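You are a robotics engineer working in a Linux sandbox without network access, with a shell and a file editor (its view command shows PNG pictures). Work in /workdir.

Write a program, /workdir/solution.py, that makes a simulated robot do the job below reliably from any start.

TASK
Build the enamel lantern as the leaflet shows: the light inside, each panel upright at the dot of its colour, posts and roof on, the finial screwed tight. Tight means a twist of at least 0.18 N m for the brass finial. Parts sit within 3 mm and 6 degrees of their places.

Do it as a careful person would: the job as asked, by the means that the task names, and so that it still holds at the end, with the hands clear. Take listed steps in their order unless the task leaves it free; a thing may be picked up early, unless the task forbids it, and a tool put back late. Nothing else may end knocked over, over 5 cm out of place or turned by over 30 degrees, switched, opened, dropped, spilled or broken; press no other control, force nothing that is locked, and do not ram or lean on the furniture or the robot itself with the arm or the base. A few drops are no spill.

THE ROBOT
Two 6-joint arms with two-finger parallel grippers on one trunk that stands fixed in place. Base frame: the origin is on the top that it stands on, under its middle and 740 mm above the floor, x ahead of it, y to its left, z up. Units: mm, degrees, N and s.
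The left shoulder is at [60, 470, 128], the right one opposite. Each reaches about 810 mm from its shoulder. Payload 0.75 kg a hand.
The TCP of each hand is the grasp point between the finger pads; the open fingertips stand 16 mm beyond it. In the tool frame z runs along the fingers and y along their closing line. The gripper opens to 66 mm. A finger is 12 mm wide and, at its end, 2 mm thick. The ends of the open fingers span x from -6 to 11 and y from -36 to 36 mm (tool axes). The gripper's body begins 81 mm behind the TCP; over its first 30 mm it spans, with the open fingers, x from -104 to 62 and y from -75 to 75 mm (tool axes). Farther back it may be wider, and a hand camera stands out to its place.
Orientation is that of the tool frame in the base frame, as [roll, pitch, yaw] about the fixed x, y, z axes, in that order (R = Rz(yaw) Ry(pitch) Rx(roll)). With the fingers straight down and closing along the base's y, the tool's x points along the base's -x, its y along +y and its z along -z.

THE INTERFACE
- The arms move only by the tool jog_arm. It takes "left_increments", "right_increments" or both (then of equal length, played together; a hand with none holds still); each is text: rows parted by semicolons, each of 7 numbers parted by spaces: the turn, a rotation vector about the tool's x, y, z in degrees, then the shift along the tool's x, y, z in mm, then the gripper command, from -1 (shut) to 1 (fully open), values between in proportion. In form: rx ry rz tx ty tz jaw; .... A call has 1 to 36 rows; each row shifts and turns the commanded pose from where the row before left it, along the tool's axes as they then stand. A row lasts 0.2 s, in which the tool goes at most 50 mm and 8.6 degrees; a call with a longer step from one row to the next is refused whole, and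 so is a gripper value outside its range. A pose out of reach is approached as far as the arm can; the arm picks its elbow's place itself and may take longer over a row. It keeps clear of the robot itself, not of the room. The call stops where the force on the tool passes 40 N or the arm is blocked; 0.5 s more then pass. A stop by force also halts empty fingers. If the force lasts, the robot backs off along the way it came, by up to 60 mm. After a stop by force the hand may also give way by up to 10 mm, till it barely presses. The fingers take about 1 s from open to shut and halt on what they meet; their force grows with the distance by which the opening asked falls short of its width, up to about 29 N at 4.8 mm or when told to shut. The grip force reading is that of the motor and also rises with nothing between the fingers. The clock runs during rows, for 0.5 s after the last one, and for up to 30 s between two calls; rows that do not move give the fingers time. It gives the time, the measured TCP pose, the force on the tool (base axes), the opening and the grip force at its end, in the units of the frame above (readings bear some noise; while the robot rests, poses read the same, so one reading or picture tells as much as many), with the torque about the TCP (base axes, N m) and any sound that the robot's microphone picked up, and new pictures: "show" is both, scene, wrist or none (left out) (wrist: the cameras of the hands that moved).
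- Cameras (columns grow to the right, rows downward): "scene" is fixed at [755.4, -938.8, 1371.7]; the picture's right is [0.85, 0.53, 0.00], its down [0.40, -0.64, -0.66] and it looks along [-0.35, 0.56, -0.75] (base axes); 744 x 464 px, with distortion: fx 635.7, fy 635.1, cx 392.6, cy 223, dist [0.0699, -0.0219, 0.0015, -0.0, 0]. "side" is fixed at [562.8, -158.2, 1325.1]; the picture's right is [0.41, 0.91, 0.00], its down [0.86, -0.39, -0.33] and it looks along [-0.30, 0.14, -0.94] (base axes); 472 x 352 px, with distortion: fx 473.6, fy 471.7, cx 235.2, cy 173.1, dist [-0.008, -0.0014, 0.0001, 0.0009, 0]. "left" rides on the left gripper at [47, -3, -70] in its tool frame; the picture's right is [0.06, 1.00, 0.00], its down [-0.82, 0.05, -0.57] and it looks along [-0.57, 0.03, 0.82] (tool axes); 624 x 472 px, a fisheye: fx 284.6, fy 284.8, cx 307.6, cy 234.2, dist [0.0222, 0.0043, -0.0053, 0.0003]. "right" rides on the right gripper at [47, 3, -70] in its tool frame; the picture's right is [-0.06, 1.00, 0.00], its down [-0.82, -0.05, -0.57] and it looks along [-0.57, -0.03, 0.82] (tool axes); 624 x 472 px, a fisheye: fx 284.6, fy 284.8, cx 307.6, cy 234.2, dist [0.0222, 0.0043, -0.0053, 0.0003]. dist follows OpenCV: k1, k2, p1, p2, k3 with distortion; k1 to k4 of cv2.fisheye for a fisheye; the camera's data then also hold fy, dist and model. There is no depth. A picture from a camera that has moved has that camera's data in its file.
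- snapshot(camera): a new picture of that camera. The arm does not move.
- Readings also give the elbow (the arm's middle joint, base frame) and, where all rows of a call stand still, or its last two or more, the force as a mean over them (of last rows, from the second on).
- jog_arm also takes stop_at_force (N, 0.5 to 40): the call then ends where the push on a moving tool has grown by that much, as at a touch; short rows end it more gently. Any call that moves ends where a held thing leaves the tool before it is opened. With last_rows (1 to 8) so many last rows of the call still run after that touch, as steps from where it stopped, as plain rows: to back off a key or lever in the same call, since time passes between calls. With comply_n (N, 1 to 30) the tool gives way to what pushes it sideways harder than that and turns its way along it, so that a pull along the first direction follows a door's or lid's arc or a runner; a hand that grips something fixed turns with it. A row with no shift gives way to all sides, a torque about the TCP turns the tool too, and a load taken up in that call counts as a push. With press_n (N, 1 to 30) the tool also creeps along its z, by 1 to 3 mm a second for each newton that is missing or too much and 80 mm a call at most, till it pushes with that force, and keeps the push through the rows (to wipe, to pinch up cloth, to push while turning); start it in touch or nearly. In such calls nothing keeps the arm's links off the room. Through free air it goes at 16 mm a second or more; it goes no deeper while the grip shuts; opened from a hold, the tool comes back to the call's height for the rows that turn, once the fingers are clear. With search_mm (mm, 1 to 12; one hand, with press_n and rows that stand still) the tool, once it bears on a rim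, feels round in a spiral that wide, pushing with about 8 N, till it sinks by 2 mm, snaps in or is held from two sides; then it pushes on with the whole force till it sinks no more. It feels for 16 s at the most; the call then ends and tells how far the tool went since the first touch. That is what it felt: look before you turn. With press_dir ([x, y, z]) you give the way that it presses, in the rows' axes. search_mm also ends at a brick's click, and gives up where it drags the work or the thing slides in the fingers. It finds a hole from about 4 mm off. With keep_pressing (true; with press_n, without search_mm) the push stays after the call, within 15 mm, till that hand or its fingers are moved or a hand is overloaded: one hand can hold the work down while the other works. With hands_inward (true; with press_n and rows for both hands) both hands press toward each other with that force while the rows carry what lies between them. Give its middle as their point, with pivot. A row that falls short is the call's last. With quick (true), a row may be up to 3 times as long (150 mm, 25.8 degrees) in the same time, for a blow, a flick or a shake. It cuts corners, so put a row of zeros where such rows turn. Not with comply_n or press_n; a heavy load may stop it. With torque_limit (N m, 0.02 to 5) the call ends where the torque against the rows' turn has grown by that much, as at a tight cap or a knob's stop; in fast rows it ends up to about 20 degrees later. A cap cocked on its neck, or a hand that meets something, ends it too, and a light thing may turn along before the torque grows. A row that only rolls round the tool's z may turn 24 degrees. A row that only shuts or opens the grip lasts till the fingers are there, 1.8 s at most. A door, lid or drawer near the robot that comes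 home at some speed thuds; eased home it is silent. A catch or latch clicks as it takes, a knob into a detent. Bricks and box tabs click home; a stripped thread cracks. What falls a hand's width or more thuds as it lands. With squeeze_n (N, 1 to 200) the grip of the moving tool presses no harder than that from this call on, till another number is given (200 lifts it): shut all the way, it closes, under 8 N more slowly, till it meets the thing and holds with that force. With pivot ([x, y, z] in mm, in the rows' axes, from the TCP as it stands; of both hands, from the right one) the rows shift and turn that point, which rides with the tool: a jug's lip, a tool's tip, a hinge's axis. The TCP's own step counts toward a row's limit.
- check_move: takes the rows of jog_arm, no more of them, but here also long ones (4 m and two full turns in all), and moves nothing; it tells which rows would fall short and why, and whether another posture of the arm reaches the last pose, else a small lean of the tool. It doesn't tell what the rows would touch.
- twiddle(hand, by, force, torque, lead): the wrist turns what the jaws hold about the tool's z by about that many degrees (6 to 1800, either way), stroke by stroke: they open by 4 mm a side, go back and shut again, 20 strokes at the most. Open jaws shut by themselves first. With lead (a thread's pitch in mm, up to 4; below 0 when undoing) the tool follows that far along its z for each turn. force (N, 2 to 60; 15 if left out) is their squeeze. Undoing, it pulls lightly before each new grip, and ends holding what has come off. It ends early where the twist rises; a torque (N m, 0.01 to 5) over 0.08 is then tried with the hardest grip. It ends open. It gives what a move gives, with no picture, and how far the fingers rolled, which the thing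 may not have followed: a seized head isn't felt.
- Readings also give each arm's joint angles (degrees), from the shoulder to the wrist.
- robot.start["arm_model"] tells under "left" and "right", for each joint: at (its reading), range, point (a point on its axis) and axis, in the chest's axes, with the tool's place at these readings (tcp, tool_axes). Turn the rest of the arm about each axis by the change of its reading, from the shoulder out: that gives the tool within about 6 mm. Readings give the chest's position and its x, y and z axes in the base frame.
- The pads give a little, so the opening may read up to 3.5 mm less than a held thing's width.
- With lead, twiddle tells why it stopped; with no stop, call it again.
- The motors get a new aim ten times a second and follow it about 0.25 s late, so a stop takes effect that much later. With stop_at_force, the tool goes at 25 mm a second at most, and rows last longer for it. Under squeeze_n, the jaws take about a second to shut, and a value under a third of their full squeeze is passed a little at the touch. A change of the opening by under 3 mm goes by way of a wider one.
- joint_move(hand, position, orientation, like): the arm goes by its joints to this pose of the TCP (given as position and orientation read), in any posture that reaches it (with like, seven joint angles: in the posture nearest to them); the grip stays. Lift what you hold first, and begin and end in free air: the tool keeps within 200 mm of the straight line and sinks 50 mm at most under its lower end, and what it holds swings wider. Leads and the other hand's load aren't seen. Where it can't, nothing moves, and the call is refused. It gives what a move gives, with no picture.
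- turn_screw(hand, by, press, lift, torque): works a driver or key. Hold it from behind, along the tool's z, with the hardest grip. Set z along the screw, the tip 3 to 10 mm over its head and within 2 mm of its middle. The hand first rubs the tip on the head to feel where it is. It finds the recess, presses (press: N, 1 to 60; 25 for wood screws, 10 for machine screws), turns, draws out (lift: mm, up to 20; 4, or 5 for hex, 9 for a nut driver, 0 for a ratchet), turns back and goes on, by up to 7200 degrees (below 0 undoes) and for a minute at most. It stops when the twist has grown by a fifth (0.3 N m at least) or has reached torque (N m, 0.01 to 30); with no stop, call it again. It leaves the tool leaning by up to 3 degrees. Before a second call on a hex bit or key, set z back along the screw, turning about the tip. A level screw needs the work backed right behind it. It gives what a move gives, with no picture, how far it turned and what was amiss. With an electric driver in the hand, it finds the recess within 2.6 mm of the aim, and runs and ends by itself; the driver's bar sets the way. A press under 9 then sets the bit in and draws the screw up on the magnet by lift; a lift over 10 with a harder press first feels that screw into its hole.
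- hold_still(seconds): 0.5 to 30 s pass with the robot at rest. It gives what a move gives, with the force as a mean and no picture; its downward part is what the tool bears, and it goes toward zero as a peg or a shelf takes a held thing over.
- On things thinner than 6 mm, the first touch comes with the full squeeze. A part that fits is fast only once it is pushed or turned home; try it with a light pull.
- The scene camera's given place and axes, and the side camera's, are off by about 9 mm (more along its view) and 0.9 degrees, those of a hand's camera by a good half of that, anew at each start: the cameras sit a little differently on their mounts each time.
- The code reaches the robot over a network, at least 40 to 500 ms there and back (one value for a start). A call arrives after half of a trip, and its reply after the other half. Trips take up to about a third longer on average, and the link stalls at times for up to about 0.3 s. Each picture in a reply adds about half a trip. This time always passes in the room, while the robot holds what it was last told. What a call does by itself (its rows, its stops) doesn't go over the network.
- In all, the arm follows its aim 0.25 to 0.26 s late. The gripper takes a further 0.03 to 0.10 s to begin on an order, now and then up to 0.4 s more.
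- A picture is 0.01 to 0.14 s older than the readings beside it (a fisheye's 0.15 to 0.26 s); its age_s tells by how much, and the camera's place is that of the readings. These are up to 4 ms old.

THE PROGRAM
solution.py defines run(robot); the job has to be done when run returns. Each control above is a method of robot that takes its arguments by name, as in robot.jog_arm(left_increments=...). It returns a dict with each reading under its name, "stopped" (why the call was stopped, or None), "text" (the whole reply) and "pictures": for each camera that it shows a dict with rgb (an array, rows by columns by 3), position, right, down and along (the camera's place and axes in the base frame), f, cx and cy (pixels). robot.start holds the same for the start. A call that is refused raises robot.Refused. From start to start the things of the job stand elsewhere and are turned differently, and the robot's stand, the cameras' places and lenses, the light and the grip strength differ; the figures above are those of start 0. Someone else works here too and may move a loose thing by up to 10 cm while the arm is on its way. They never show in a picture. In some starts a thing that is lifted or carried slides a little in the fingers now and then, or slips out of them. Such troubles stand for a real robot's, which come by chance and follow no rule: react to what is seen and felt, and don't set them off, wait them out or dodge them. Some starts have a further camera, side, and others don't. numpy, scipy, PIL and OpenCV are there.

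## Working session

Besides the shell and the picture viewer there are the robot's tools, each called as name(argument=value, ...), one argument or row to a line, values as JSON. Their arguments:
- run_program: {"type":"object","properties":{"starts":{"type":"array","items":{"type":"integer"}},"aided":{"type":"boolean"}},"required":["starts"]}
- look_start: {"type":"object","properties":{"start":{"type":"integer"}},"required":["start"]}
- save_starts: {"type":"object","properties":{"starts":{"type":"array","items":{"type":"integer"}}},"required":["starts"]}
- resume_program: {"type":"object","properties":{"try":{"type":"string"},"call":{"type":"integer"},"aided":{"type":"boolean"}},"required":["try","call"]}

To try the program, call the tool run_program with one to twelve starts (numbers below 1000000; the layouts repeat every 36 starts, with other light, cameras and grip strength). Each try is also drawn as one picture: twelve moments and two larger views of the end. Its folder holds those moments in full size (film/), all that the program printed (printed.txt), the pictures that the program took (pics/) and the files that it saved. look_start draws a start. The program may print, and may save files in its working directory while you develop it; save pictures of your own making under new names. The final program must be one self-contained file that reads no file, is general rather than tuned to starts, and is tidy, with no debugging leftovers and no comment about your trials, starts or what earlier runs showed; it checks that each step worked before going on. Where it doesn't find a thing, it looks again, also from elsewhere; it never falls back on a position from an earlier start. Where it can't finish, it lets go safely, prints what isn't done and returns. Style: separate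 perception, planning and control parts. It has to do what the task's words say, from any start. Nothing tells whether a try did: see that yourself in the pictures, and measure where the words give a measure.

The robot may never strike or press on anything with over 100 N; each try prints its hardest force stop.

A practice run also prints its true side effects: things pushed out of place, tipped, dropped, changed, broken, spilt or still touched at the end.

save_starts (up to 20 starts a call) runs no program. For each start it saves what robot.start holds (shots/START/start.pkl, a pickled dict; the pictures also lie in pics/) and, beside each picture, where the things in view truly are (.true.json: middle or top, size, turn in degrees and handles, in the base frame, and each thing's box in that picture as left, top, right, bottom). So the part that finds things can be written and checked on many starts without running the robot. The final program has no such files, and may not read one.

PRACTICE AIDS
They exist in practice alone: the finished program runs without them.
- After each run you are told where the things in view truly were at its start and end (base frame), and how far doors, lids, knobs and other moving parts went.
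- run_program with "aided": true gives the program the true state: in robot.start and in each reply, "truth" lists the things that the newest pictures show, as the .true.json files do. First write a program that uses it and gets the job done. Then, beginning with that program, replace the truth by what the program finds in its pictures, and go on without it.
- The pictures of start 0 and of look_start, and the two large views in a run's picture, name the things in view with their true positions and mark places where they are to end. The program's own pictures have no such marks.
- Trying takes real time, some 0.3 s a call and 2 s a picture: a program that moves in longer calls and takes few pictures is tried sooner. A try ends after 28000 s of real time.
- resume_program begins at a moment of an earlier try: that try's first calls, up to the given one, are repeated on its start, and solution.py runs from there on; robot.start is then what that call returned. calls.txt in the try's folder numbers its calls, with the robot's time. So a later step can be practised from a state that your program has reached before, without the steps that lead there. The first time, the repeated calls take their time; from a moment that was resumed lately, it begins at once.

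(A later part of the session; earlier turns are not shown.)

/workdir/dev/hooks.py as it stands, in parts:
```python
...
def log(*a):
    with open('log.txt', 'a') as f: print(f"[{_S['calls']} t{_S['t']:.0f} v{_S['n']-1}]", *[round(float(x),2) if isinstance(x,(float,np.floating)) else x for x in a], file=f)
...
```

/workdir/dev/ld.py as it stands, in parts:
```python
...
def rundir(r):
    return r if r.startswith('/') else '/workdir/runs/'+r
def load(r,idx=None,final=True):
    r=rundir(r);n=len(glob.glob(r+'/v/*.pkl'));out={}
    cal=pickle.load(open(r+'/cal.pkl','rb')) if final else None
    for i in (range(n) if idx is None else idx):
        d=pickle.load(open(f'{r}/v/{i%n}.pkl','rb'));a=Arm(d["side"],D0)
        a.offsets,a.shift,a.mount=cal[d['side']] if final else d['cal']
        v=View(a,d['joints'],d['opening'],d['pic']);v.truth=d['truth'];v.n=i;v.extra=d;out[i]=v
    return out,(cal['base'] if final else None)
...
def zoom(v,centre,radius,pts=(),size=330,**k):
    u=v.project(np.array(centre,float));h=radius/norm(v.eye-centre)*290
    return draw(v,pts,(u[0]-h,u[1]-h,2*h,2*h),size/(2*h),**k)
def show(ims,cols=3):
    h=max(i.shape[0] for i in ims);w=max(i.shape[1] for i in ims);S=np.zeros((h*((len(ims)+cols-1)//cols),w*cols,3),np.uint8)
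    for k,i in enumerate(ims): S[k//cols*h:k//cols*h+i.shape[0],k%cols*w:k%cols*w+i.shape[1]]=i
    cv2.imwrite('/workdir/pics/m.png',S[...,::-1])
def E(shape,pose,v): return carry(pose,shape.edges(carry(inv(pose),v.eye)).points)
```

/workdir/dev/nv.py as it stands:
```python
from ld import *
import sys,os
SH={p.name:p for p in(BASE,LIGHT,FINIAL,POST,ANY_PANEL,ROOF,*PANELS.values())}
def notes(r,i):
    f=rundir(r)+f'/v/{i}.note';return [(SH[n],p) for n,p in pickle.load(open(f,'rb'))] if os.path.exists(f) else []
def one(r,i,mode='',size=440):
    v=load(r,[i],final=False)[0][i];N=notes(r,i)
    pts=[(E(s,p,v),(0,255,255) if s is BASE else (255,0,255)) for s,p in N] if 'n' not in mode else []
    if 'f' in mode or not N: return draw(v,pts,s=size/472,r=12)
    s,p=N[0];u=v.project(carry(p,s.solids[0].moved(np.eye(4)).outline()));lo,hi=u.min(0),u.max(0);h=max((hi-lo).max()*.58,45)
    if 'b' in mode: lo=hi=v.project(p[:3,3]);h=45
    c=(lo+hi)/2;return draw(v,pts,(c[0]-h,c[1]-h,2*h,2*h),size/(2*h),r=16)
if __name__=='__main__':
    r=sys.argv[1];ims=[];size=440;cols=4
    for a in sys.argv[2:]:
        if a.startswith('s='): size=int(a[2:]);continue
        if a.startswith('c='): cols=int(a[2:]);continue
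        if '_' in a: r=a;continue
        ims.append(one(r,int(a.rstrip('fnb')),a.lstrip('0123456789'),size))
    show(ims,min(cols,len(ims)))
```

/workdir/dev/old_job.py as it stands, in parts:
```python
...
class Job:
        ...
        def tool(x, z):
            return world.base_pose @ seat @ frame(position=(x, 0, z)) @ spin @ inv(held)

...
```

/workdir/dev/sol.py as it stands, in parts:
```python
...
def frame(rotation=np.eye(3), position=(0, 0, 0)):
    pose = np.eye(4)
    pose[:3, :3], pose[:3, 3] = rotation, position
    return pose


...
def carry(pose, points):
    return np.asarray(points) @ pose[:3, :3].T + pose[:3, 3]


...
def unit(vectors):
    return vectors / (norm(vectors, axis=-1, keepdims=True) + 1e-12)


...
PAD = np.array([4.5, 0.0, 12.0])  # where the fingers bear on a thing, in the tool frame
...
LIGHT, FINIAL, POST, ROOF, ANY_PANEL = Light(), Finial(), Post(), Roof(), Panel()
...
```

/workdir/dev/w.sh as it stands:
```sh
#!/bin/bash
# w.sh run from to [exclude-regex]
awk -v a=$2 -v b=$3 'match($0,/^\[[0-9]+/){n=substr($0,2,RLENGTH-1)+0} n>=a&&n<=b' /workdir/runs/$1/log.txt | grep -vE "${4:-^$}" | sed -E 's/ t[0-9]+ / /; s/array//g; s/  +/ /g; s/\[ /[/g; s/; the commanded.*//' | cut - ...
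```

```bash
cd /workdir && ls runs | tail -14 | tr '\n' ' '; ls runs/047_start168; python3 dev/sm.py '047_*' | grep -E '==|!!|<(STOPPED|EXC|END)|T2[0-9].*T|T16[5-9]|T1[0-9] .*T1[0-9] .*T' | cut -c1-230
```

```text
045_start167 046_start163 047_start168 047_start169 047_start170 047_start171 047_start172 047_start173 047_start174 047_start175 047_start176 047_start177 047_start178 047_start179 cal.pkl
calls.txt
film
film.png
log.txt
m
moves.txt
pics
printed.txt
replies.txt
solution.py
v
== 047_start168
 <STOPPED stopped in row 32 (left hand): the torqu> <twist 0.24 0.07 25.5 None> <twist 0.27 0.07 25.5 None> <twist 0.33 0.07 25.5 None> b0.76/97
 <END real 1411 cpu 103>
== 047_start169
 <STOPPED stopped in row 34 (right hand): the torq> <twist 0.3 0.08 25.3 None> <twist 0.38 0.08 25.3 None> b0.76/113
 <END real 1465 cpu 104>
== 047_start170
 <STOPPED stopped in row 34 (right hand): the torq> <twist 0.27 0.08 26.1 None> <twist 0.33 0.08 26.1 None> b0.86/147
 <END real 1512 cpu 116>
== 047_start171
 <STOPPED stopped in row 36 (right hand): the torq> <twist 0.11 0.07 26.2 None> <twist 0.12 0.07 26.1 None> <twist 0.14 0.07 26.0 None> <twist 0.17 0.07 25.9 None> <twist 0.16 0.07 25.8 None> <twist 0.2 0.07 26.2 None> <twist 0.18
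 <END real 1511 cpu 104>
== 047_start172
 <STOPPED stopped in row 36 (right hand): the torq> <twist 0.18 0.08 25.8 None> <twist 0.31 0.08 25.6 None> <twist 0.29 0.08 25.7 None> b0.83/137
 <END real 1289 cpu 92>
== 047_start173
162 v102 post .85/.59 L25 (14.2,1.8) (7.6,-1.3) (-0.2,-2.4) (0.2,0.6) (1.7,-8.6) (2.7,0.1) (1.9,-7.8) T23 (4.2,12.1) (0.7,-2.4) (0.9,-3.8) (1.0,-1.9) (-0.6,-2.5) (1.8,-1.8) T18 (-0.4,0.4) H13.7 R0.85/0.65 b0.65/65
 <STOPPED stopped in row 35 (right hand): the torq> <twist 0.12 0.08 26.3 None> <twist 0.13 0.08 26.1 None> <twist 0.15 0.08 26.0 None> <twist 0.16 0.08 26.0 None> <twist 0.2 0.08 26.0 None> <twist 0.16 0.08 25.8 None> <twist 0.21
 <END real 1539 cpu 103>
== 047_start174
 <STOPPED stopped in row 33 (left hand): the torqu> <twist 0.27 0.07 25.7 None> <twist 0.29 0.07 25.7 None> b0.83/104
 <END real 1585 cpu 109>
== 047_start175
 [121 v82 leans 0 7 -7 -0 0 7] [148 v88 leans -0 0 0 -1 0 -0]151 v89 post .82/.68 L31 (16.0,-0.5) (8.2,-0.7) (-2.4,0.1) (-2.9,-0.9) (-1.7,2.2) (4.3,0.9) (4.2,10.2) T24 (3.4,-10.0) (0.0,0.6) T19 (-1.1,0.2) H13.3 R0.93/0.77 b0.56/54
 <STOPPED stopped in row 33 (right hand): the torq> <twist 0.29 0.07 25.9 None> <twist 0.23 0.07 26.3 None> <twist 0.15 0.07 25.8 None> <twist 0.02 0.07 25.7 None> <twist 0.03 0.07 25.1 None> <twist 0.27 0.07 25.1 None> <twist 0.3
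 <END real 1461 cpu 102>
== 047_start176
 <STOPPED stopped in row 35 (right hand): the torq> <twist 0.17 0.07 26.4 None> <twist 0.13 0.07 25.9 None> <twist 0.19 0.07 25.9 None> <twist 0.25 0.07 25.4 None> <twist 0.29 0.07 25.4 None> b0.79/106
 <END real 1547 cpu 124>
== 047_start177
85 v60 teal .73/.78 <STOPPED stopped in row 11 (right hand): the held> !!88 v60 the right arm stopped in row 11 (right hand): the held thing left the tool; the commanded pose is now the measured one
 <STOPPED stopped in row 34 (right hand): the torq> <twist 0.21 0.08 25.7 None> <twist 0.27 0.08 25.7 None> <twist 0.33 0.08 25.7 None> b0.83/110
 <END real 1485 cpu 108>
== 047_start178
 <STOPPED stopped in row 7 (right hand): the torqu> <twist 0.06 0.07 25.5 None> <twist 0.36 0.07 25.6 None> <twist 0.3 0.07 25.9 None> b0.84/121
 <END real 1410 cpu 103>
== 047_start179
 <STOPPED stopped in row 2 (right hand): the torqu> <twist 0.32 0.07 25.7 None> <twist 0.39 0.07 25.7 None> b0.84/123
 <END real 1378 cpu 100>
```

```bash
cd /workdir && grep -h -E 'roofed| cal ' runs/047_*/log.txt | grep roofed | cut -c1-150; for r in runs/047_*; do echo $(basename $r) $(grep twist $r/log.txt | tail -3 | awk '{print $5"/"$6}') ; done
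```

```text
[251 t983 v158] roofed [-0.12 -0.57 -0.69 -0.14 -0.75 -0.59] 6 [-0.21 -0.07  0.18 -0.02 -0.15  0.88] 0.18
[346 t1314 v194] roofed [-0.09 -0.51 -0.98 -0.16 -0.76 -0.57] 6 [-0.03  0.07  0.12 -0.02 -0.06  0.19] 0.12
[264 t1098 v157] roofed [-0.1  -0.69 -0.94 -0.   -0.81 -0.38] 6 [  0.22  -0.   120.03  -0.6    0.17   1.41] 0.03
[350 t1411 v186] roofed [-0.21 -0.35 -0.62 -0.39 -0.25 -0.61] 6 [  0.36   0.06 119.91  -0.19   0.12   0.38] -0.09
[267 t1130 v167] roofed [-0.77 -0.27 -0.83 -0.81 -0.09 -0.54] 6 [ -0.21   0.07 120.52   0.23  -0.24   1.28] 0.52
[356 t1470 v198] roofed [-0.22 -0.5  -0.17 -0.77 -0.29 -0.53] 6 [ -0.02  -0.03 120.73   0.1   -0.42   0.16] 0.73
[273 t1113 v166] roofed [-0.27 -0.73 -0.38 -0.07 -0.36 -0.81] 6 [-0.11  0.05 60.02 -0.   -0.11  1.13] 0.02
[378 t1419 v194] roofed [-0.53 -0.1  -0.15 -0.37 -0.12 -0.61] 6 [-0.25 -0.08 59.46 -0.13 -0.22  0.16] -0.54
[256 t972 v156] roofed [-0.4  -0.07 -0.21 -0.34 -0.52 -0.43] 6 [  0.05   0.03 119.08  -0.16  -0.12   1.23] -0.92
[331 t1229 v183] roofed [-0.07 -0.37 -0.39 -0.01 -0.55 -0.49] 6 [  0.19   0.04 118.92  -0.44   0.24  -0.27] -1.08
[266 t1142 v171] roofed [-0.06 -0.28 -0.68  0.07 -0.21 -0.66] 6 [  0.     0.18 120.22  -0.4   -0.56   1.32] 0.22
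[372 t1494 v202] roofed [-0.49 -0.02 -0.1  -0.26 -0.48 -0.27] 6 [  0.16   0.25 119.63  -0.5   -0.29  -0.06] -0.37
[321 t1236 v183] roofed [-0.82 -0.21 -0.06  0.   -0.35 -0.12] 6 [   0.07   -0.03 -120.42   -0.1     0.49    0.91] -0.42
[409 t1564 v213] roofed [-0.79 -0.6  -0.52 -0.65 -0.24 -0.11] 6 [   0.09   -0.   -120.66    0.07    0.57   -0.1 ] -0.66
[276 t1115 v167] roofed [-0.94 -0.13 -0.39 -0.4  -0.01 -0.46] 6 [ -0.08   0.09 119.74   0.14  -0.24   1.29] -0.26
[359 t1410 v198] roofed [-0.23 -0.64 -0.44 -0.03 -0.31 -0.43] 6 [  0.06   0.08 119.52  -0.53  -0.19  -0.27] -0.48
[256 t1102 v163] roofed [-0.43 -0.26 -0.23 -0.24 -0.5  -0.97] 6 [   0.23    0.04 -179.84    0.46   -0.22    1.51] 0.16
[359 t1503 v197] roofed [-0.04 -0.66 -0.06 -0.8  -0.16 -0.23] 6 [   0.3    -0.05 -179.89    0.7    -0.04   -0.18] 0.11
[281 t1147 v174] roofed [-0.05 -0.61 -0.98 -0.77 -0.44 -0.62] 6 [  0.19   0.22 120.12  -0.36   0.18   1.32] 0.12
[356 t1413 v201] roofed [-0.34 -0.16 -0.6  -0.09 -0.22 -0.64] 6 [  0.13   0.08 120.16  -0.42  -0.25  -0.41] 0.16
[251 t1031 v158] roofed [-0.33 -0.82 -0.25 -0.2  -0.11 -1.17] 6 [ -0.1    0.01 119.65   0.59   0.15   1.5 ] -0.35
[332 t1311 v185] roofed [-0.66 -0.67  0.02 -0.12 -0.22 -1.2 ] 6 [ -0.16  -0.21 119.49   0.13  -0.06  -0.18] -0.51
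[254 t1007 v161] roofed [-0.66 -0.27 -0.42  0.04 -0.11 -0.4 ] 6 [ -0.11  -0.08 120.29   0.2   -0.51   1.  ] 0.29
[350 t1324 v195] roofed [-0.78 -0.09  0.01 -0.04 -0.66 -0.42] 6 [ -0.04   0.14 120.19  -0.24  -0.31  -0.23] 0.19
047_start168 0.24/0.07 0.27/0.07 0.33/0.07
047_start169 0.3/0.08 0.38/0.08
047_start170 0.27/0.08 0.33/0.08
047_start171 0.15/0.07 0.26/0.07 0.32/0.07
047_start172 0.18/0.08 0.31/0.08 0.29/0.08
047_start173 0.21/0.08 0.29/0.08 0.35/0.08
047_start174 0.27/0.07 0.29/0.07
047_start175 0.03/0.07 0.27/0.07 0.36/0.07
047_start176 0.19/0.07 0.25/0.07 0.29/0.07
047_start177 0.21/0.08 0.27/0.08 0.33/0.08
047_start178 0.06/0.07 0.36/0.07 0.3/0.07
047_start179 0.32/0.07 0.39/0.07
```

View /workdir/runs/047_start177/film.png

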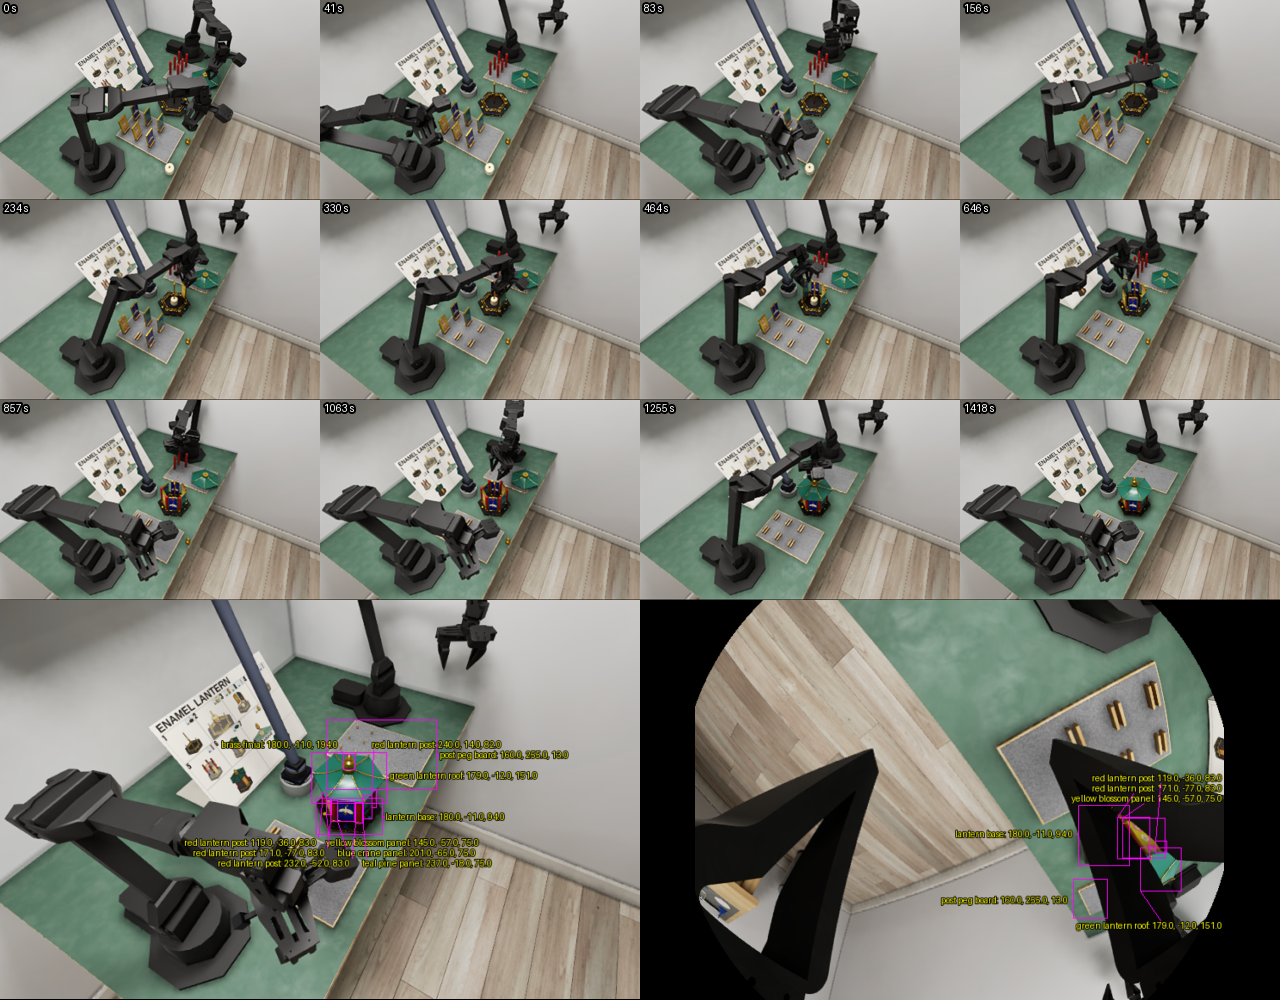

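```bash
cd /workdir && bash dev/w.sh 047_start173 162 184 'XX' 120; echo; bash dev/w.sh 047_start175 151 170 'XX' 120
```

```text
[162 v102] pick post 0.85 0.59 [0.08 -0.06 0.01 1.51 -0.84 -1.31]
[163 v102] at grasp [0.05 -0.2 0.03 -0.03 -1.09 -0.37]
[165 v103] held 14.3 0.71 0.53 [45.32 0.37 99.89] [0.16 -0.09 0.16]
[165 v103] insert post left [58.01 30.4 66.22 24.42 68.42 -56.13] 25.21
[166 v104] held 14.3 0.75 0.54 [45.82 0.34 100.08] [-0.01 0.48 -0.39]
[166 v104] base 0.68 90.53 158 [-0.43 -0.66 0.21 0.38 -0.74 -0.74]
[166 v104] seen [14.19 1.75 42.09]
[167 v105] held 14.3 0.58 0.49 [45.89 0.26 100.22] [-0.08 0.17 -0.16]
[167 v105] base 0.74 71.49 121 [-0.03 -0.05 0.05 -0.08 0.07 -0.12]
[167 v105] seen [7.59 -1.31 31.51]
[168 v106] held 14.3 0.7 0.49 [46.02 0.13 100.28] [-0.1 0.16 -0.1 ]
[168 v106] base 0.86 75.74 119 [-0.13 0.16 0.21 -0.3 -0.09 -0.07]
[168 v106] seen [-0.21 -2.44 25.67]
[169 v107] held 14.3 0.53 0.32 [46.75 -0.21 99.9 ] [-0.22 0.48 0.02]
[169 v107] base 0.69 68.46 119 [0.17 0.15 0.06 0.16 0.14 0.35]
[169 v107] seen [0.16 0.55 29.31]
[170 v108] held 14.3 0.59 0.4 [39.38 -1.39 103.32] [-0.77 -4.74 0.23]
[170 v108] base 0.65 65.16 121 [0. 0.06 0.01 0.03 0.45 -0.2 ]
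[170 v108] seen [1.7 -8.64 28.59]
[171 v109] held 14.3 0.61 0.33 [39.82 -0.22 102.99] [0.7 0.19 0.16]
[171 v109] base 0.77 77.66 129 [-0.07 -0.02 -0.17 0. -0.35 0.02]
[171 v109] seen [2.7 0.12 31.8 ]
[172 v110] held 14.3 0.76 0.44 [34.5 0.69 104.91] [0.56 -3.31 0.22]
[172 v110] base 0.71 73.78 134 [-0.02 -0.13 0.01 -0.06 0.11 0.04]
[172 v110] seen [1.94 -7.75 28.14]
[173 v110] tried [3.87 -10.9 23.41] [3.7, -6.2, 9.3]
[175 v111] held 14.3 0.56 0.42 [44.8 0.53 100.82] [0.01 6.55 0.58]
[175 v111] base 0.75 96.9 159 [0.04 -0.18 -0.09 0.51 -0.09 0.01]
[175 v111] seen [4.2 12.06 27.02]
[176 v112] held 14.3 0.73 0.49 [44.82 0.42 100.8 ] [-0.07 0.08 0.01]
[176 v112] base 0.84 76.83 120 [-0.11 0.05 0.11 -0.55 -0.28 -0.2 ]
[176 v112] seen [0.74 -2.41 27.9 ]
[177 v113] held 14.3 0.71 0.49 [44.86 0.39 100.79] [-0.04 0.05 -0. ]
[177 v113] base 0.8 74.4 118 [0.04 0.04 -0.04 -0.04 0.19 0.02]
[177 v113] seen [0.89 -3.83 26.33]
[178 v114] held 14.3 0.62 0.44 [44.95 0.32 100.76] [-0.04 0.06 -0.01]
[178 v114] base 0.85 75.79 117 [-0.08 -0.06 0.19 0.05 0.08 -0.16]
[178 v114] seen [0.98 -1.89 25.59]
[179 v115] held 14.3 0.72 0.47 [44.92 0.32 100.83] [-0.01 0.01 -0.04]
[179 v115] base 0.77 76.61 121 [0.16 0.02 -0.16 -0.02 -0.1 0.21]
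[179 v115] seen [-0.55 -2.46 28.7 ]
[180 v116] held 14.3 0.64 0.44 [44.9 0.34 100.93] [0.03 0.02 -0.08]
[180 v116] base 0.8 73.88 121 [-0.1 0.04 0.15 0.26 -0.02 0.03]
[180 v116] seen [1.76 -1.77 26.01]
[181 v116] tried [0.79 -1.37 17.83] [0.7, -0.7, 3.6]
[182 v117] held 14.3 0.74 0.51 [44.62 0.39 100.84] [0.08 -0.11 0.2 ]
[182 v117] base 0.75 71.34 110 [1.27 0.1 -0.78 -0.59 0.1 -0.26]
[182 v117] seen [-0.39 0.39 13.72]
[182 v117] home [-0.39 0.39 13.72] [4.9, -10.4, 0.6] 0.87
[184 v118] base 0.78 92.79 145 [-1.07 -0.2 0.75 0.99 -0.16 0.42]
[184 v118] RELEASED 0.85 0.65 [-0.16 -0.93 -0.68 1.65 -0.41 0.28]
[184 v118] MARK

[151 v89] pick post 0.82 0.68 [0.07 0.31 -0.02 -1.91 -0.01 0.59]
[152 v89] at grasp [-0.07 -0.21 -0.01 -0.4 1.31 -0.72]
[154 v90] held 14.3 0.7 0.62 [56.53 0.33 95.29] [-0.15 -0.97 -1.04]
[154 v90] insert post left [88.58 33.67 62.7 -28.73 69.56 68.39] 31.29
[155 v91] held 14.2 0.64 0.67 [56.93 0.27 95.16] [0.04 -0.05 -0.1 ]
[155 v91] base 0.61 62.66 119 [0.12 0.23 0.12 -0.77 0.94 -0.83]
[155 v91] seen [15.96 -0.51 45.42]
[156 v92] held 14.2 0.56 0.61 [56.87 -0.05 95.23] [0.23 0.04 -0.03]
[156 v92] base 0.59 63.73 129 [0. -0.3 0.2 0.31 -0.26 -0.63]
[156 v92] seen [8.21 -0.69 29.93]
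[157 v93] held 14.2 0.66 0.55 [58.9 1.12 93.87] [-0.81 -1.38 0.11]
[157 v93] base 0.71 66.24 119 [0.12 -0.18 -0.17 -0.37 0.72 1.1 ]
[157 v93] seen [-2.44 0.14 25.77]
[158 v94] held 14.2 0.69 0.38 [60.67 2.22 91.81] [-0.79 -1.13 0.76]
[158 v94] base 0.67 65.2 119 [-0.02 0.09 -0.01 0.06 -0.05 -0.18]
[158 v94] seen [-2.85 -0.88 27.46]
[159 v95] held 14.2 0.54 0.33 [60.59 3.25 91.89] [-0.68 -0.08 -0.04]
[159 v95] base 0.68 63.1 115 [0.01 0.04 -0.09 0.03 -0.24 0.07]
[159 v95] seen [-1.68 2.24 27.14]
[160 v96] held 14.2 0.68 0.67 [58.67 0.88 93.61] [1.42 1.13 -0.27]
[160 v96] base 0.69 65.93 122 [-0.06 -0.07 0.09 0. -0.01 0.08]
[160 v96] seen [4.26 0.91 27.75]
[161 v97] held 14.2 0.53 0.45 [49.8 1.59 99.36] [-0.17 5.91 -0.04]
[161 v97] base 0.66 64.41 120 [0.07 0.03 0.02 0.11 0.14 -0.25]
[161 v97] seen [4.15 10.16 26.33]
[162 v97] tried [8.94 13.35 24.43] [0.1, -8.6, 10.1]
[164 v98] held 14.2 0.58 0.68 [59.49 -0.08 93.26] [0.95 -6.21 1.08]
[164 v98] base 0.67 71.38 130 [-0.11 0.4 -0.2 0.07 -0.16 -0. ]
[164 v98] seen [3.42 -9.99 30.42]
[165 v99] held 14.2 0.68 0.51 [59.29 -0.47 92.88] [0.31 0.11 0.43]
[165 v99] base 0.64 61.09 118 [0.07 -0.44 0.14 -0.07 -0.03 0.21]
[165 v99] seen [0.01 0.6 25.22]
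[166 v99] tried [0.85 0.83 18.54] [1.0, -1.8, 2.9]
[167 v100] held 14.2 0.7 0.51 [59.85 -0.12 92.24] [-0.21 -0.18 0.23]
[167 v100] base 0.56 53.57 112 [0.1 0.12 -0.02 0.15 0.2 -0.19]
[167 v100] seen [-1.06 0.17 13.32]
[167 v100] home [-1.06 0.17 13.32] [0.2, 11.3, -2.1] 0.16
[169 v101] base 0.58 64.66 128 [-0.13 0.12 -0.06 -0.27 -0.13 -0.09]
[169 v101] RELEASED 0.93 0.77 [0.08 -0.35 -0.04 -0.26 -0.13 -0.25]
[169 v101] MARK
```

```bash
cd /workdir/dev && cat > t119.py <<'EOF'
from nv import *
import sys
def pair(r,i):
    v=load(r,[i],final=False)[0][i];N=notes(r,i);return v,N
if __name__=='__main__':
    ims=[]
    for r,ii in (('047_start173',(107,108,110,111)),('047_start175',(95,96,97,98))):
        V=load(r,ii,final=False)[0];import re
        for i in ii:
            v=V[i]
            l=[l for l in open(rundir(r)+'/log.txt') if f' v{i}] ' in l and ' held ' in l][0]
            p=np.array([float(x) for x in re.findall(r'\[([^\]]*)\]',l)[1].split()]);foot=carry(v.tool,p);top=carry(v.tool,PAD);z=unit(top-foot)
            x=unit(np.cross(v.tool[:3,1],z));P=frame(np.c_[x,np.cross(z,x),z],foot)
            ims.append(zoom(v,carry(P,30*Z),36,[(E(POST,P,v),(0,255,0))],size=400,r=14,gamma=.7))
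    show(ims,4)
EOF
python3 t119.py; cat t110.py | head -70
```

```text
from nv import *
from t107 import guess
from multiprocessing import Pool
cv2.setNumThreads(1)
D=pickle.load(open('posts.pkl','rb'))
def one(k):
    r,i,p,n,ok,j=D[k];v=load(r,[i],final=False)[0][i];P=v.tool@guess(p);pads=v.tool@frame(position=PAD);res=[]
    for g in (2,3.5):
        for a in (-8,0,8):
            s=track(POST,pads@spun(a,Y)@inv(pads)@P,v,(0.5,g,0.4,0.7,0.2,3),pads)
            ray=unit(P[:3,3]-v.eye);d=s.pose[:3,3]-P[:3,3];d=d-(d@ray)*ray
            res.append(d@unit(np.cross(v.tool[:3,1],ray)))
    return res
if __name__=='__main__':
    good=[k for k,o in enumerate(D) if o[4]][2::9]
    with Pool(2) as Pl: R=np.array(Pl.map(one,good,10))
    print((abs(R)>3).mean(0).round(3),np.median(abs(R),0).round(2))
    print([(D[k][0][-12:],D[k][1],r[[1,4]].round(1)) for k,r in zip(good,R) if abs(r[[1,4]]).max()>3])
```

View /workdir/pics/m.png

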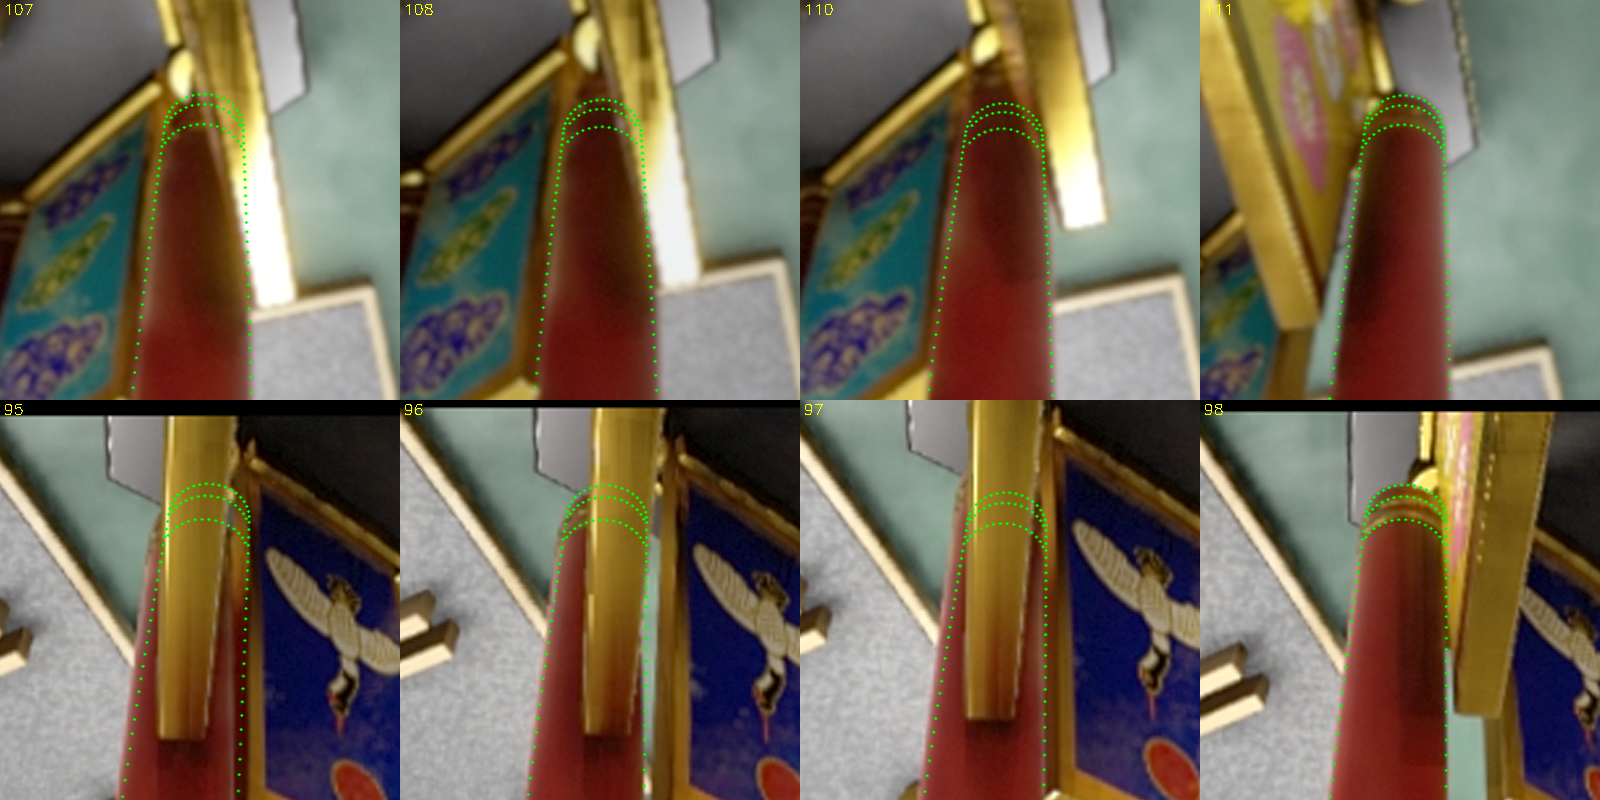

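```bash
cd /workdir/dev && cat > t120.py <<'EOF'
import re,glob,numpy as np
def chains(globs=('038_*','043_*','047_*')):
  out=[]
  for g in globs:
    for r in sorted(glob.glob('/workdir/runs/'+g)):
        cur=None
        for l in open(r+'/log.txt'):
            m=re.match(r'\[(\d+) t\d+ v(\d+)\]\s+(\S+) ?(.*)',l)
            if not m: continue
            k,rest=m[3],m[4]
            if k=='pick':
                cur=[] if rest.startswith('post') else None
                if cur is not None: out.append((r,cur))
            if cur is None: continue
            if k=='held':
                b=re.findall(r'\[([^\]]*)\]',rest);cur.append(['h',int(m[2]),np.array([float(x) for x in b[0].split()]),float(rest.split()[2])])
            if k=='tried': cur.append(['T',int(m[2]),np.array([float(x) for x in re.findall(r'\[([^\]]*)\]',rest)[0].split()])])
            if k in('RELEASED','MISHAP'): cur=None
  return out
if __name__=='__main__':
    C=chains();n=0;first=0
    for r,c in C:
        s='';big=False;prev=None;push=False
        for e in c:
            if e[0]=='T': s+=f' T{e[2][2]:.0f}';push=e[2][2]>19.5;continue
            p=e[2]-[4.5,0,12];a=np.degrees(np.arctan2(p[0],p[2]));s+=f' {a:.1f}'
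            if prev is not None and not push and abs(a-prev)>1.5: big=True;s+='!'
            prev=a;push=False
        T=[e for e in c if e[0]=='T'];first+=bool(T) and T[0][2][2]<19.5
        if big or len(T)>1: n+=1;print(r[14:],c[0][1],s[:210])
    print(len(C),first,n)
EOF
python3 t120.py
```

```text
038_start146 124  25.0 25.1 24.9 25.1 T24 26.7 26.8 26.8 26.7 T16 26.7
038_start151 157  30.9 28.6! 28.6 28.5 T17 28.7
038_start155 142  24.7 21.5! 21.5 21.5 T16 21.2
043_start156 105  24.7 24.8 24.9 24.7 24.3 23.9 T20 24.9 25.1 T13 24.9
043_start158 97  31.4 31.4 31.5 31.0 31.4 30.5 30.2 T20 30.9 30.7 T17 20.5!
043_start160 114  26.1 26.3 26.2 25.7 26.0 25.8 T16 22.6!
043_start161 105  15.8 16.0 15.9 16.0 16.0 15.9 15.9 15.9 T23 14.7 14.7 14.7 T24 16.6 15.0! 15.0 T24 15.8 15.7 15.7 15.8 15.7 14.7 T24 16.4 16.3 T24 16.7 15.6 15.4 15.4 15.4 T24 14.5 14.4 14.0 13.6 15.9! 15.0 T23 14.0 14.0 T24 
043_start161 147  25.8 24.3! 24.3 24.4 T16 24.3
043_start166 86  25.0 25.2 25.1 25.3 26.0 26.7 27.7 27.8 T24 27.8 28.2 28.2 28.8 29.4 28.9 T24 29.9 30.0 30.0 30.2 T24 31.9 31.9 T18 32.1
043_start167 90  25.6 25.8 25.9 25.8 25.5 25.6 25.8 25.7 T20 24.6 25.0 24.6 T18 24.8
043_start167 112  24.8 25.0 25.0 25.0 25.0 T24 24.5 24.3 T24 25.3 25.2 25.0 T25 26.8 26.8 26.8 26.9 26.8 26.8 T24 27.3 27.1 T25 28.5 28.4 T24 30.3 30.3 30.1 29.9 29.8 29.5 T25 28.7 28.7 28.7 T25 31.2 31.0 31.0 31.0 T17 30.7
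047_start173 103  24.9 25.1 25.1 25.2 25.7 20.9! 21.2 17.9! T23 24.4 24.4 24.4 24.5 24.5 24.4 T18 24.3
047_start175 90  32.0 32.2 32.2 33.6 35.1! 35.1 33.6 27.4! T24 34.1 34.1 T19 34.6
047_start176 88  31.0 31.1 29.4! 29.2 30.9! 30.8 T13 31.0
202 192 14
```

```bash
cd /workdir && for r in runs/03[3-8]_* runs/043_* runs/047_*; do [ -f $r/log.txt ] && grep -H MISHAP $r/log.txt; done | sed -E 's#runs/##; s#/log.txt:\[([0-9]+) t[0-9]+ v[0-9]+\] MISHAP# \1#; s/; the commanded.*//; s/the (left|right) arm stopped in row ([0-9]+) \((left|right) hand\): the held thing left the tool/SLIP r\2/' | awk '{k=$1; $1=""; a[k]=a[k]" |"$0} END{for(k in a) print k":"a[k]}' | sort | cut -c1-260; ls -d runs/03[3-8]_* runs/043_* runs/047_* | wc -l
```

```text
036_start112: | 258 the roof does not go all the way in
036_start114: | 278 the finial is not where it was | 363 the finial does not go in
036_start115: | 7 the right camera does not show the base clearly | 92 the yellow panel does not go all the way in | 97 the base is nowhere to be seen | 99 the yellow panel cannot be brought there as it is held | 187 a teal panel is gone from the lantern | 287
036_start117: | 79 the teal panel is not where it was | 87 the teal panel is not where it was | 95 the teal panel is not where it was | 103 the teal panel is not where it was | 111 the teal panel is not where it was
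036_start119: | 251 the roof does not go all the way in
036_start120: | 47 the teal panel is not where it was | 55 the teal panel is not where it was | 63 the teal panel is not where it was | 71 the teal panel is not where it was | 79 the teal panel is not where it was
036_start121: | 295 the finial is not where it was
036_start123: | 287 a post is gone from the lantern | 323 the left arm stopped in row 12 (left hand): the force on the tool passed its limit at 41 N (the readings are from after the stop)
036_start125: | 270 a post is gone from the lantern
037_start128: | 163 the post does not go all the way in | 259 a post is gone from the lantern
037_start133: | 269 a teal panel is gone from the lantern | 275 the teal panel cannot be brought to its place from where it is | 277 the teal panel cannot be brought to its place from where it is | 279 the teal panel cannot be brought to its place from where i
037_start142: | 353 a panel does not stay upright
038_start144: | 132 a teal panel is gone from the lantern | 162 the teal panel is not where it was | 186 the left arm is held back | 189 the teal panel cannot be brought to its place from where it is | 191 the teal panel cannot be brought to its place from whe
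038_start149: | 65 SLIP r26 | 127 the blue panel cannot be brought to its place from where it is | 130 the blue panel cannot be brought to its place from where it is | 132 the blue panel cannot be brought to its place from where it is | 134 the blue panel cann
038_start153: | 268 SLIP r8
038_start155: | 97 SLIP r11
043_start156: | 63 the teal panel does not lie in the hand as it should
043_start158: | 51 SLIP r8 | 260 the roof is not where it was
043_start160: | 26 the views of the base do not agree
043_start163: | 88 the light does not go in | 139 the light does not go in | 190 the light does not go in | 223 SLIP r10 | 428 the finial is not in the fingers
043_start167: | 231 the lantern is not where it was | 269 the lantern is not where it was | 274 the lantern is not where it was | 296 the post is not in the fingers | 330 a post is nowhere to be seen
047_start177: | 88 SLIP r11
63
```

```bash
cd /workdir && bash dev/w.sh 038_start149 60 66 'base|LEANS' 130; echo; bash dev/w.sh 043_start161 96 108 'base|LEANS' 130; echo; bash dev/w.sh 038_start151 114 126 'base|LEANS' 130; echo; bash dev/w.sh 037_start126 86 96 'base|LEANS' 130
```

```text
[61 v46] pick blue panel 0.7 0.77 [0.09 -0.47 0.33 1.59 0.32 -0.65]
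[62 v46] at grasp [0.06 0.08 -0.29 0.29 -0.06 -0.85]
[64 v47] held 44.9 0.78 0.77 [4.21 -1.48 128.6 ] [-0.62 0.61 -14.83]
[64 v47] insert blue panel right [81.05 35.09 54.21 -1.96 90.79 -38.19] 0.76
[65 v47] STOPPED stopped in row 26 (right hand): the held thing left the tool
[65 v47] MISHAP the right arm stopped in row 26 (right hand): the held thing left the tool
[65 v47] MARK

[96 v66] pick blue panel 0.77 0.69 [0.19 0.05 -0.66 1.05 1. 0.08]
[97 v66] at grasp [0.13 -0.12 -0.19 -0.38 -0.31 -0.33]
[99 v67] held 44.9 0.8 0.77 [25.14 -0.61 127.61] [0.34 0.18 -15.46]
[99 v67] insert blue panel right [67.83 14.84 85.46 11.63 72.86 -58.32] 10.06
[100 v68] held 44.9 0.77 0.76 [25.51 -0.47 127.38] [-0.07 -0.12 0.16]
[100 v68] seen [0.6 0.46 34.99]
[101 v69] held 44.9 0.75 0.78 [25.31 -0.46 127.17] [-0.01 0.16 0.24]
[101 v69] seen [-2.88 -1.27 14.63]
[102 v70] held 44.9 0.77 0.8 [25.32 -0.43 127.02] [-0.02 0.05 0.15]
[102 v70] seen [0.32 -0.27 15.4 ]
[103 v70] tried [-0.7 0.61 3.93] [0.2, 0.5, 1.4]
[104 v71] held 44.9 0.73 0.77 [25.22 -0.52 127. ] [0.05 0.09 0.04]
[104 v71] seen [-0.7 0.65 0.55]
[104 v71] home [-0.7 0.65 0.55] [-0.3, 1.4, 1.8] -0.15
[106 v72] RELEASED 0.68 0.68 [0.08 0.05 0.24 0.64 0.78 -0.78]
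[106 v72] MARK
[108 v73] pick yellow panel 0.8 0.77 [0.29 1.06 1.07 -2.64 2.35 -0.76]

[114 v73] pick teal panel 0.72 0.77 [-0.03 -0.71 0.06 1.05 -0.29 -0.41]
[115 v73] at grasp [-0.16 -0.06 0.17 -0.52 0.32 0.23]
[117 v74] held 45.2 0.76 0.77 [25.62 -0.58 125.69] [0.37 -0.27 -15.07]
[117 v74] insert teal panel right [86.35 24.07 72.43 -9.55 80.62 75.87] 10.34
[118 v75] held 45.2 0.7 0.6 [25.79 -0.47 125.24] [-0.08 0. 0.41]
[118 v75] seen [2.3 1.39 31.83]
[119 v76] held 45.2 0.68 0.56 [26.02 -0.53 125.47] [0.02 -0.15 -0.27]
[119 v76] seen [1.71 -0.33 14.15]
[120 v77] held 45.2 0.66 0.65 [25.83 -0.52 125.3 ] [0.02 0.13 0.2 ]
[120 v77] seen [-1.26 0.51 14.56]
[121 v78] held 45.2 0.66 0.64 [25.82 -0.55 125.2 ] [0.02 0.02 0.1 ]
[121 v78] seen [-1.76 0.53 14.97]
[122 v79] held 45.2 0.67 0.61 [25.78 -0.52 125.21] [-0.03 0.02 0. ]
[122 v79] seen [-0.06 -1.02 14.42]
[123 v79] tried [0.51 0.47 2.51] [0.9, 3.2, 2.3]
[124 v80] held 45.2 0.64 0.65 [25.56 -0.52 125.29] [0.01 0.11 -0.04]
[124 v80] seen [-0.62 0.73 1.78]
[124 v80] home [-0.62 0.73 1.78] [0.4, 0.7, 1.4] 0.16
[126 v81] RELEASED 0.55 0.67 [-0.17 0.37 -0.12 -0.64 0.45 -0.83]
[126 v81] MARK

[86 v61] pick teal panel 0.75 0.71 [-0.06 0.53 -0.26 -0.82 0.04 -0.21]
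[87 v61] at grasp [0.32 -0.29 0.15 -0.97 0.88 -1.61]
[89 v62] held 45.2 0.79 0.81 [24.76 -0.19 126.28] [-0.05 -0.06 -13.73]
[89 v62] insert teal panel right [88.56 22.69 74.61 -12.52 82.17 97.5 ] 10.23
[90 v63] held 45.2 0.7 0.7 [24.83 -0.12 125.95] [0.06 -0.05 0.31]
[90 v63] seen [-0.39 -1.22 36.62]
[91 v64] held 45.2 0.67 0.6 [25.6 -0.24 125.92] [-0.06 0.44 -0.12]
[91 v64] seen [0.4 -0.21 12.99]
[92 v64] tried [0.75 0.28 3.42] [0.1, 0.6, 2.1]
[93 v65] held 45.2 0.63 0.71 [26.02 -0.29 125.95] [-0.04 0.25 -0.1 ]
[93 v65] seen [-0.09 0.48 -0.46]
[93 v65] home [-0.09 0.48 -0.46] [0.7, 3.7, 2.5] 0.45
[95 v66] RELEASED 0.64 0.61 [0.09 0.23 0.21 -0.4 -0.44 -0.79]
[95 v66] MARK
```

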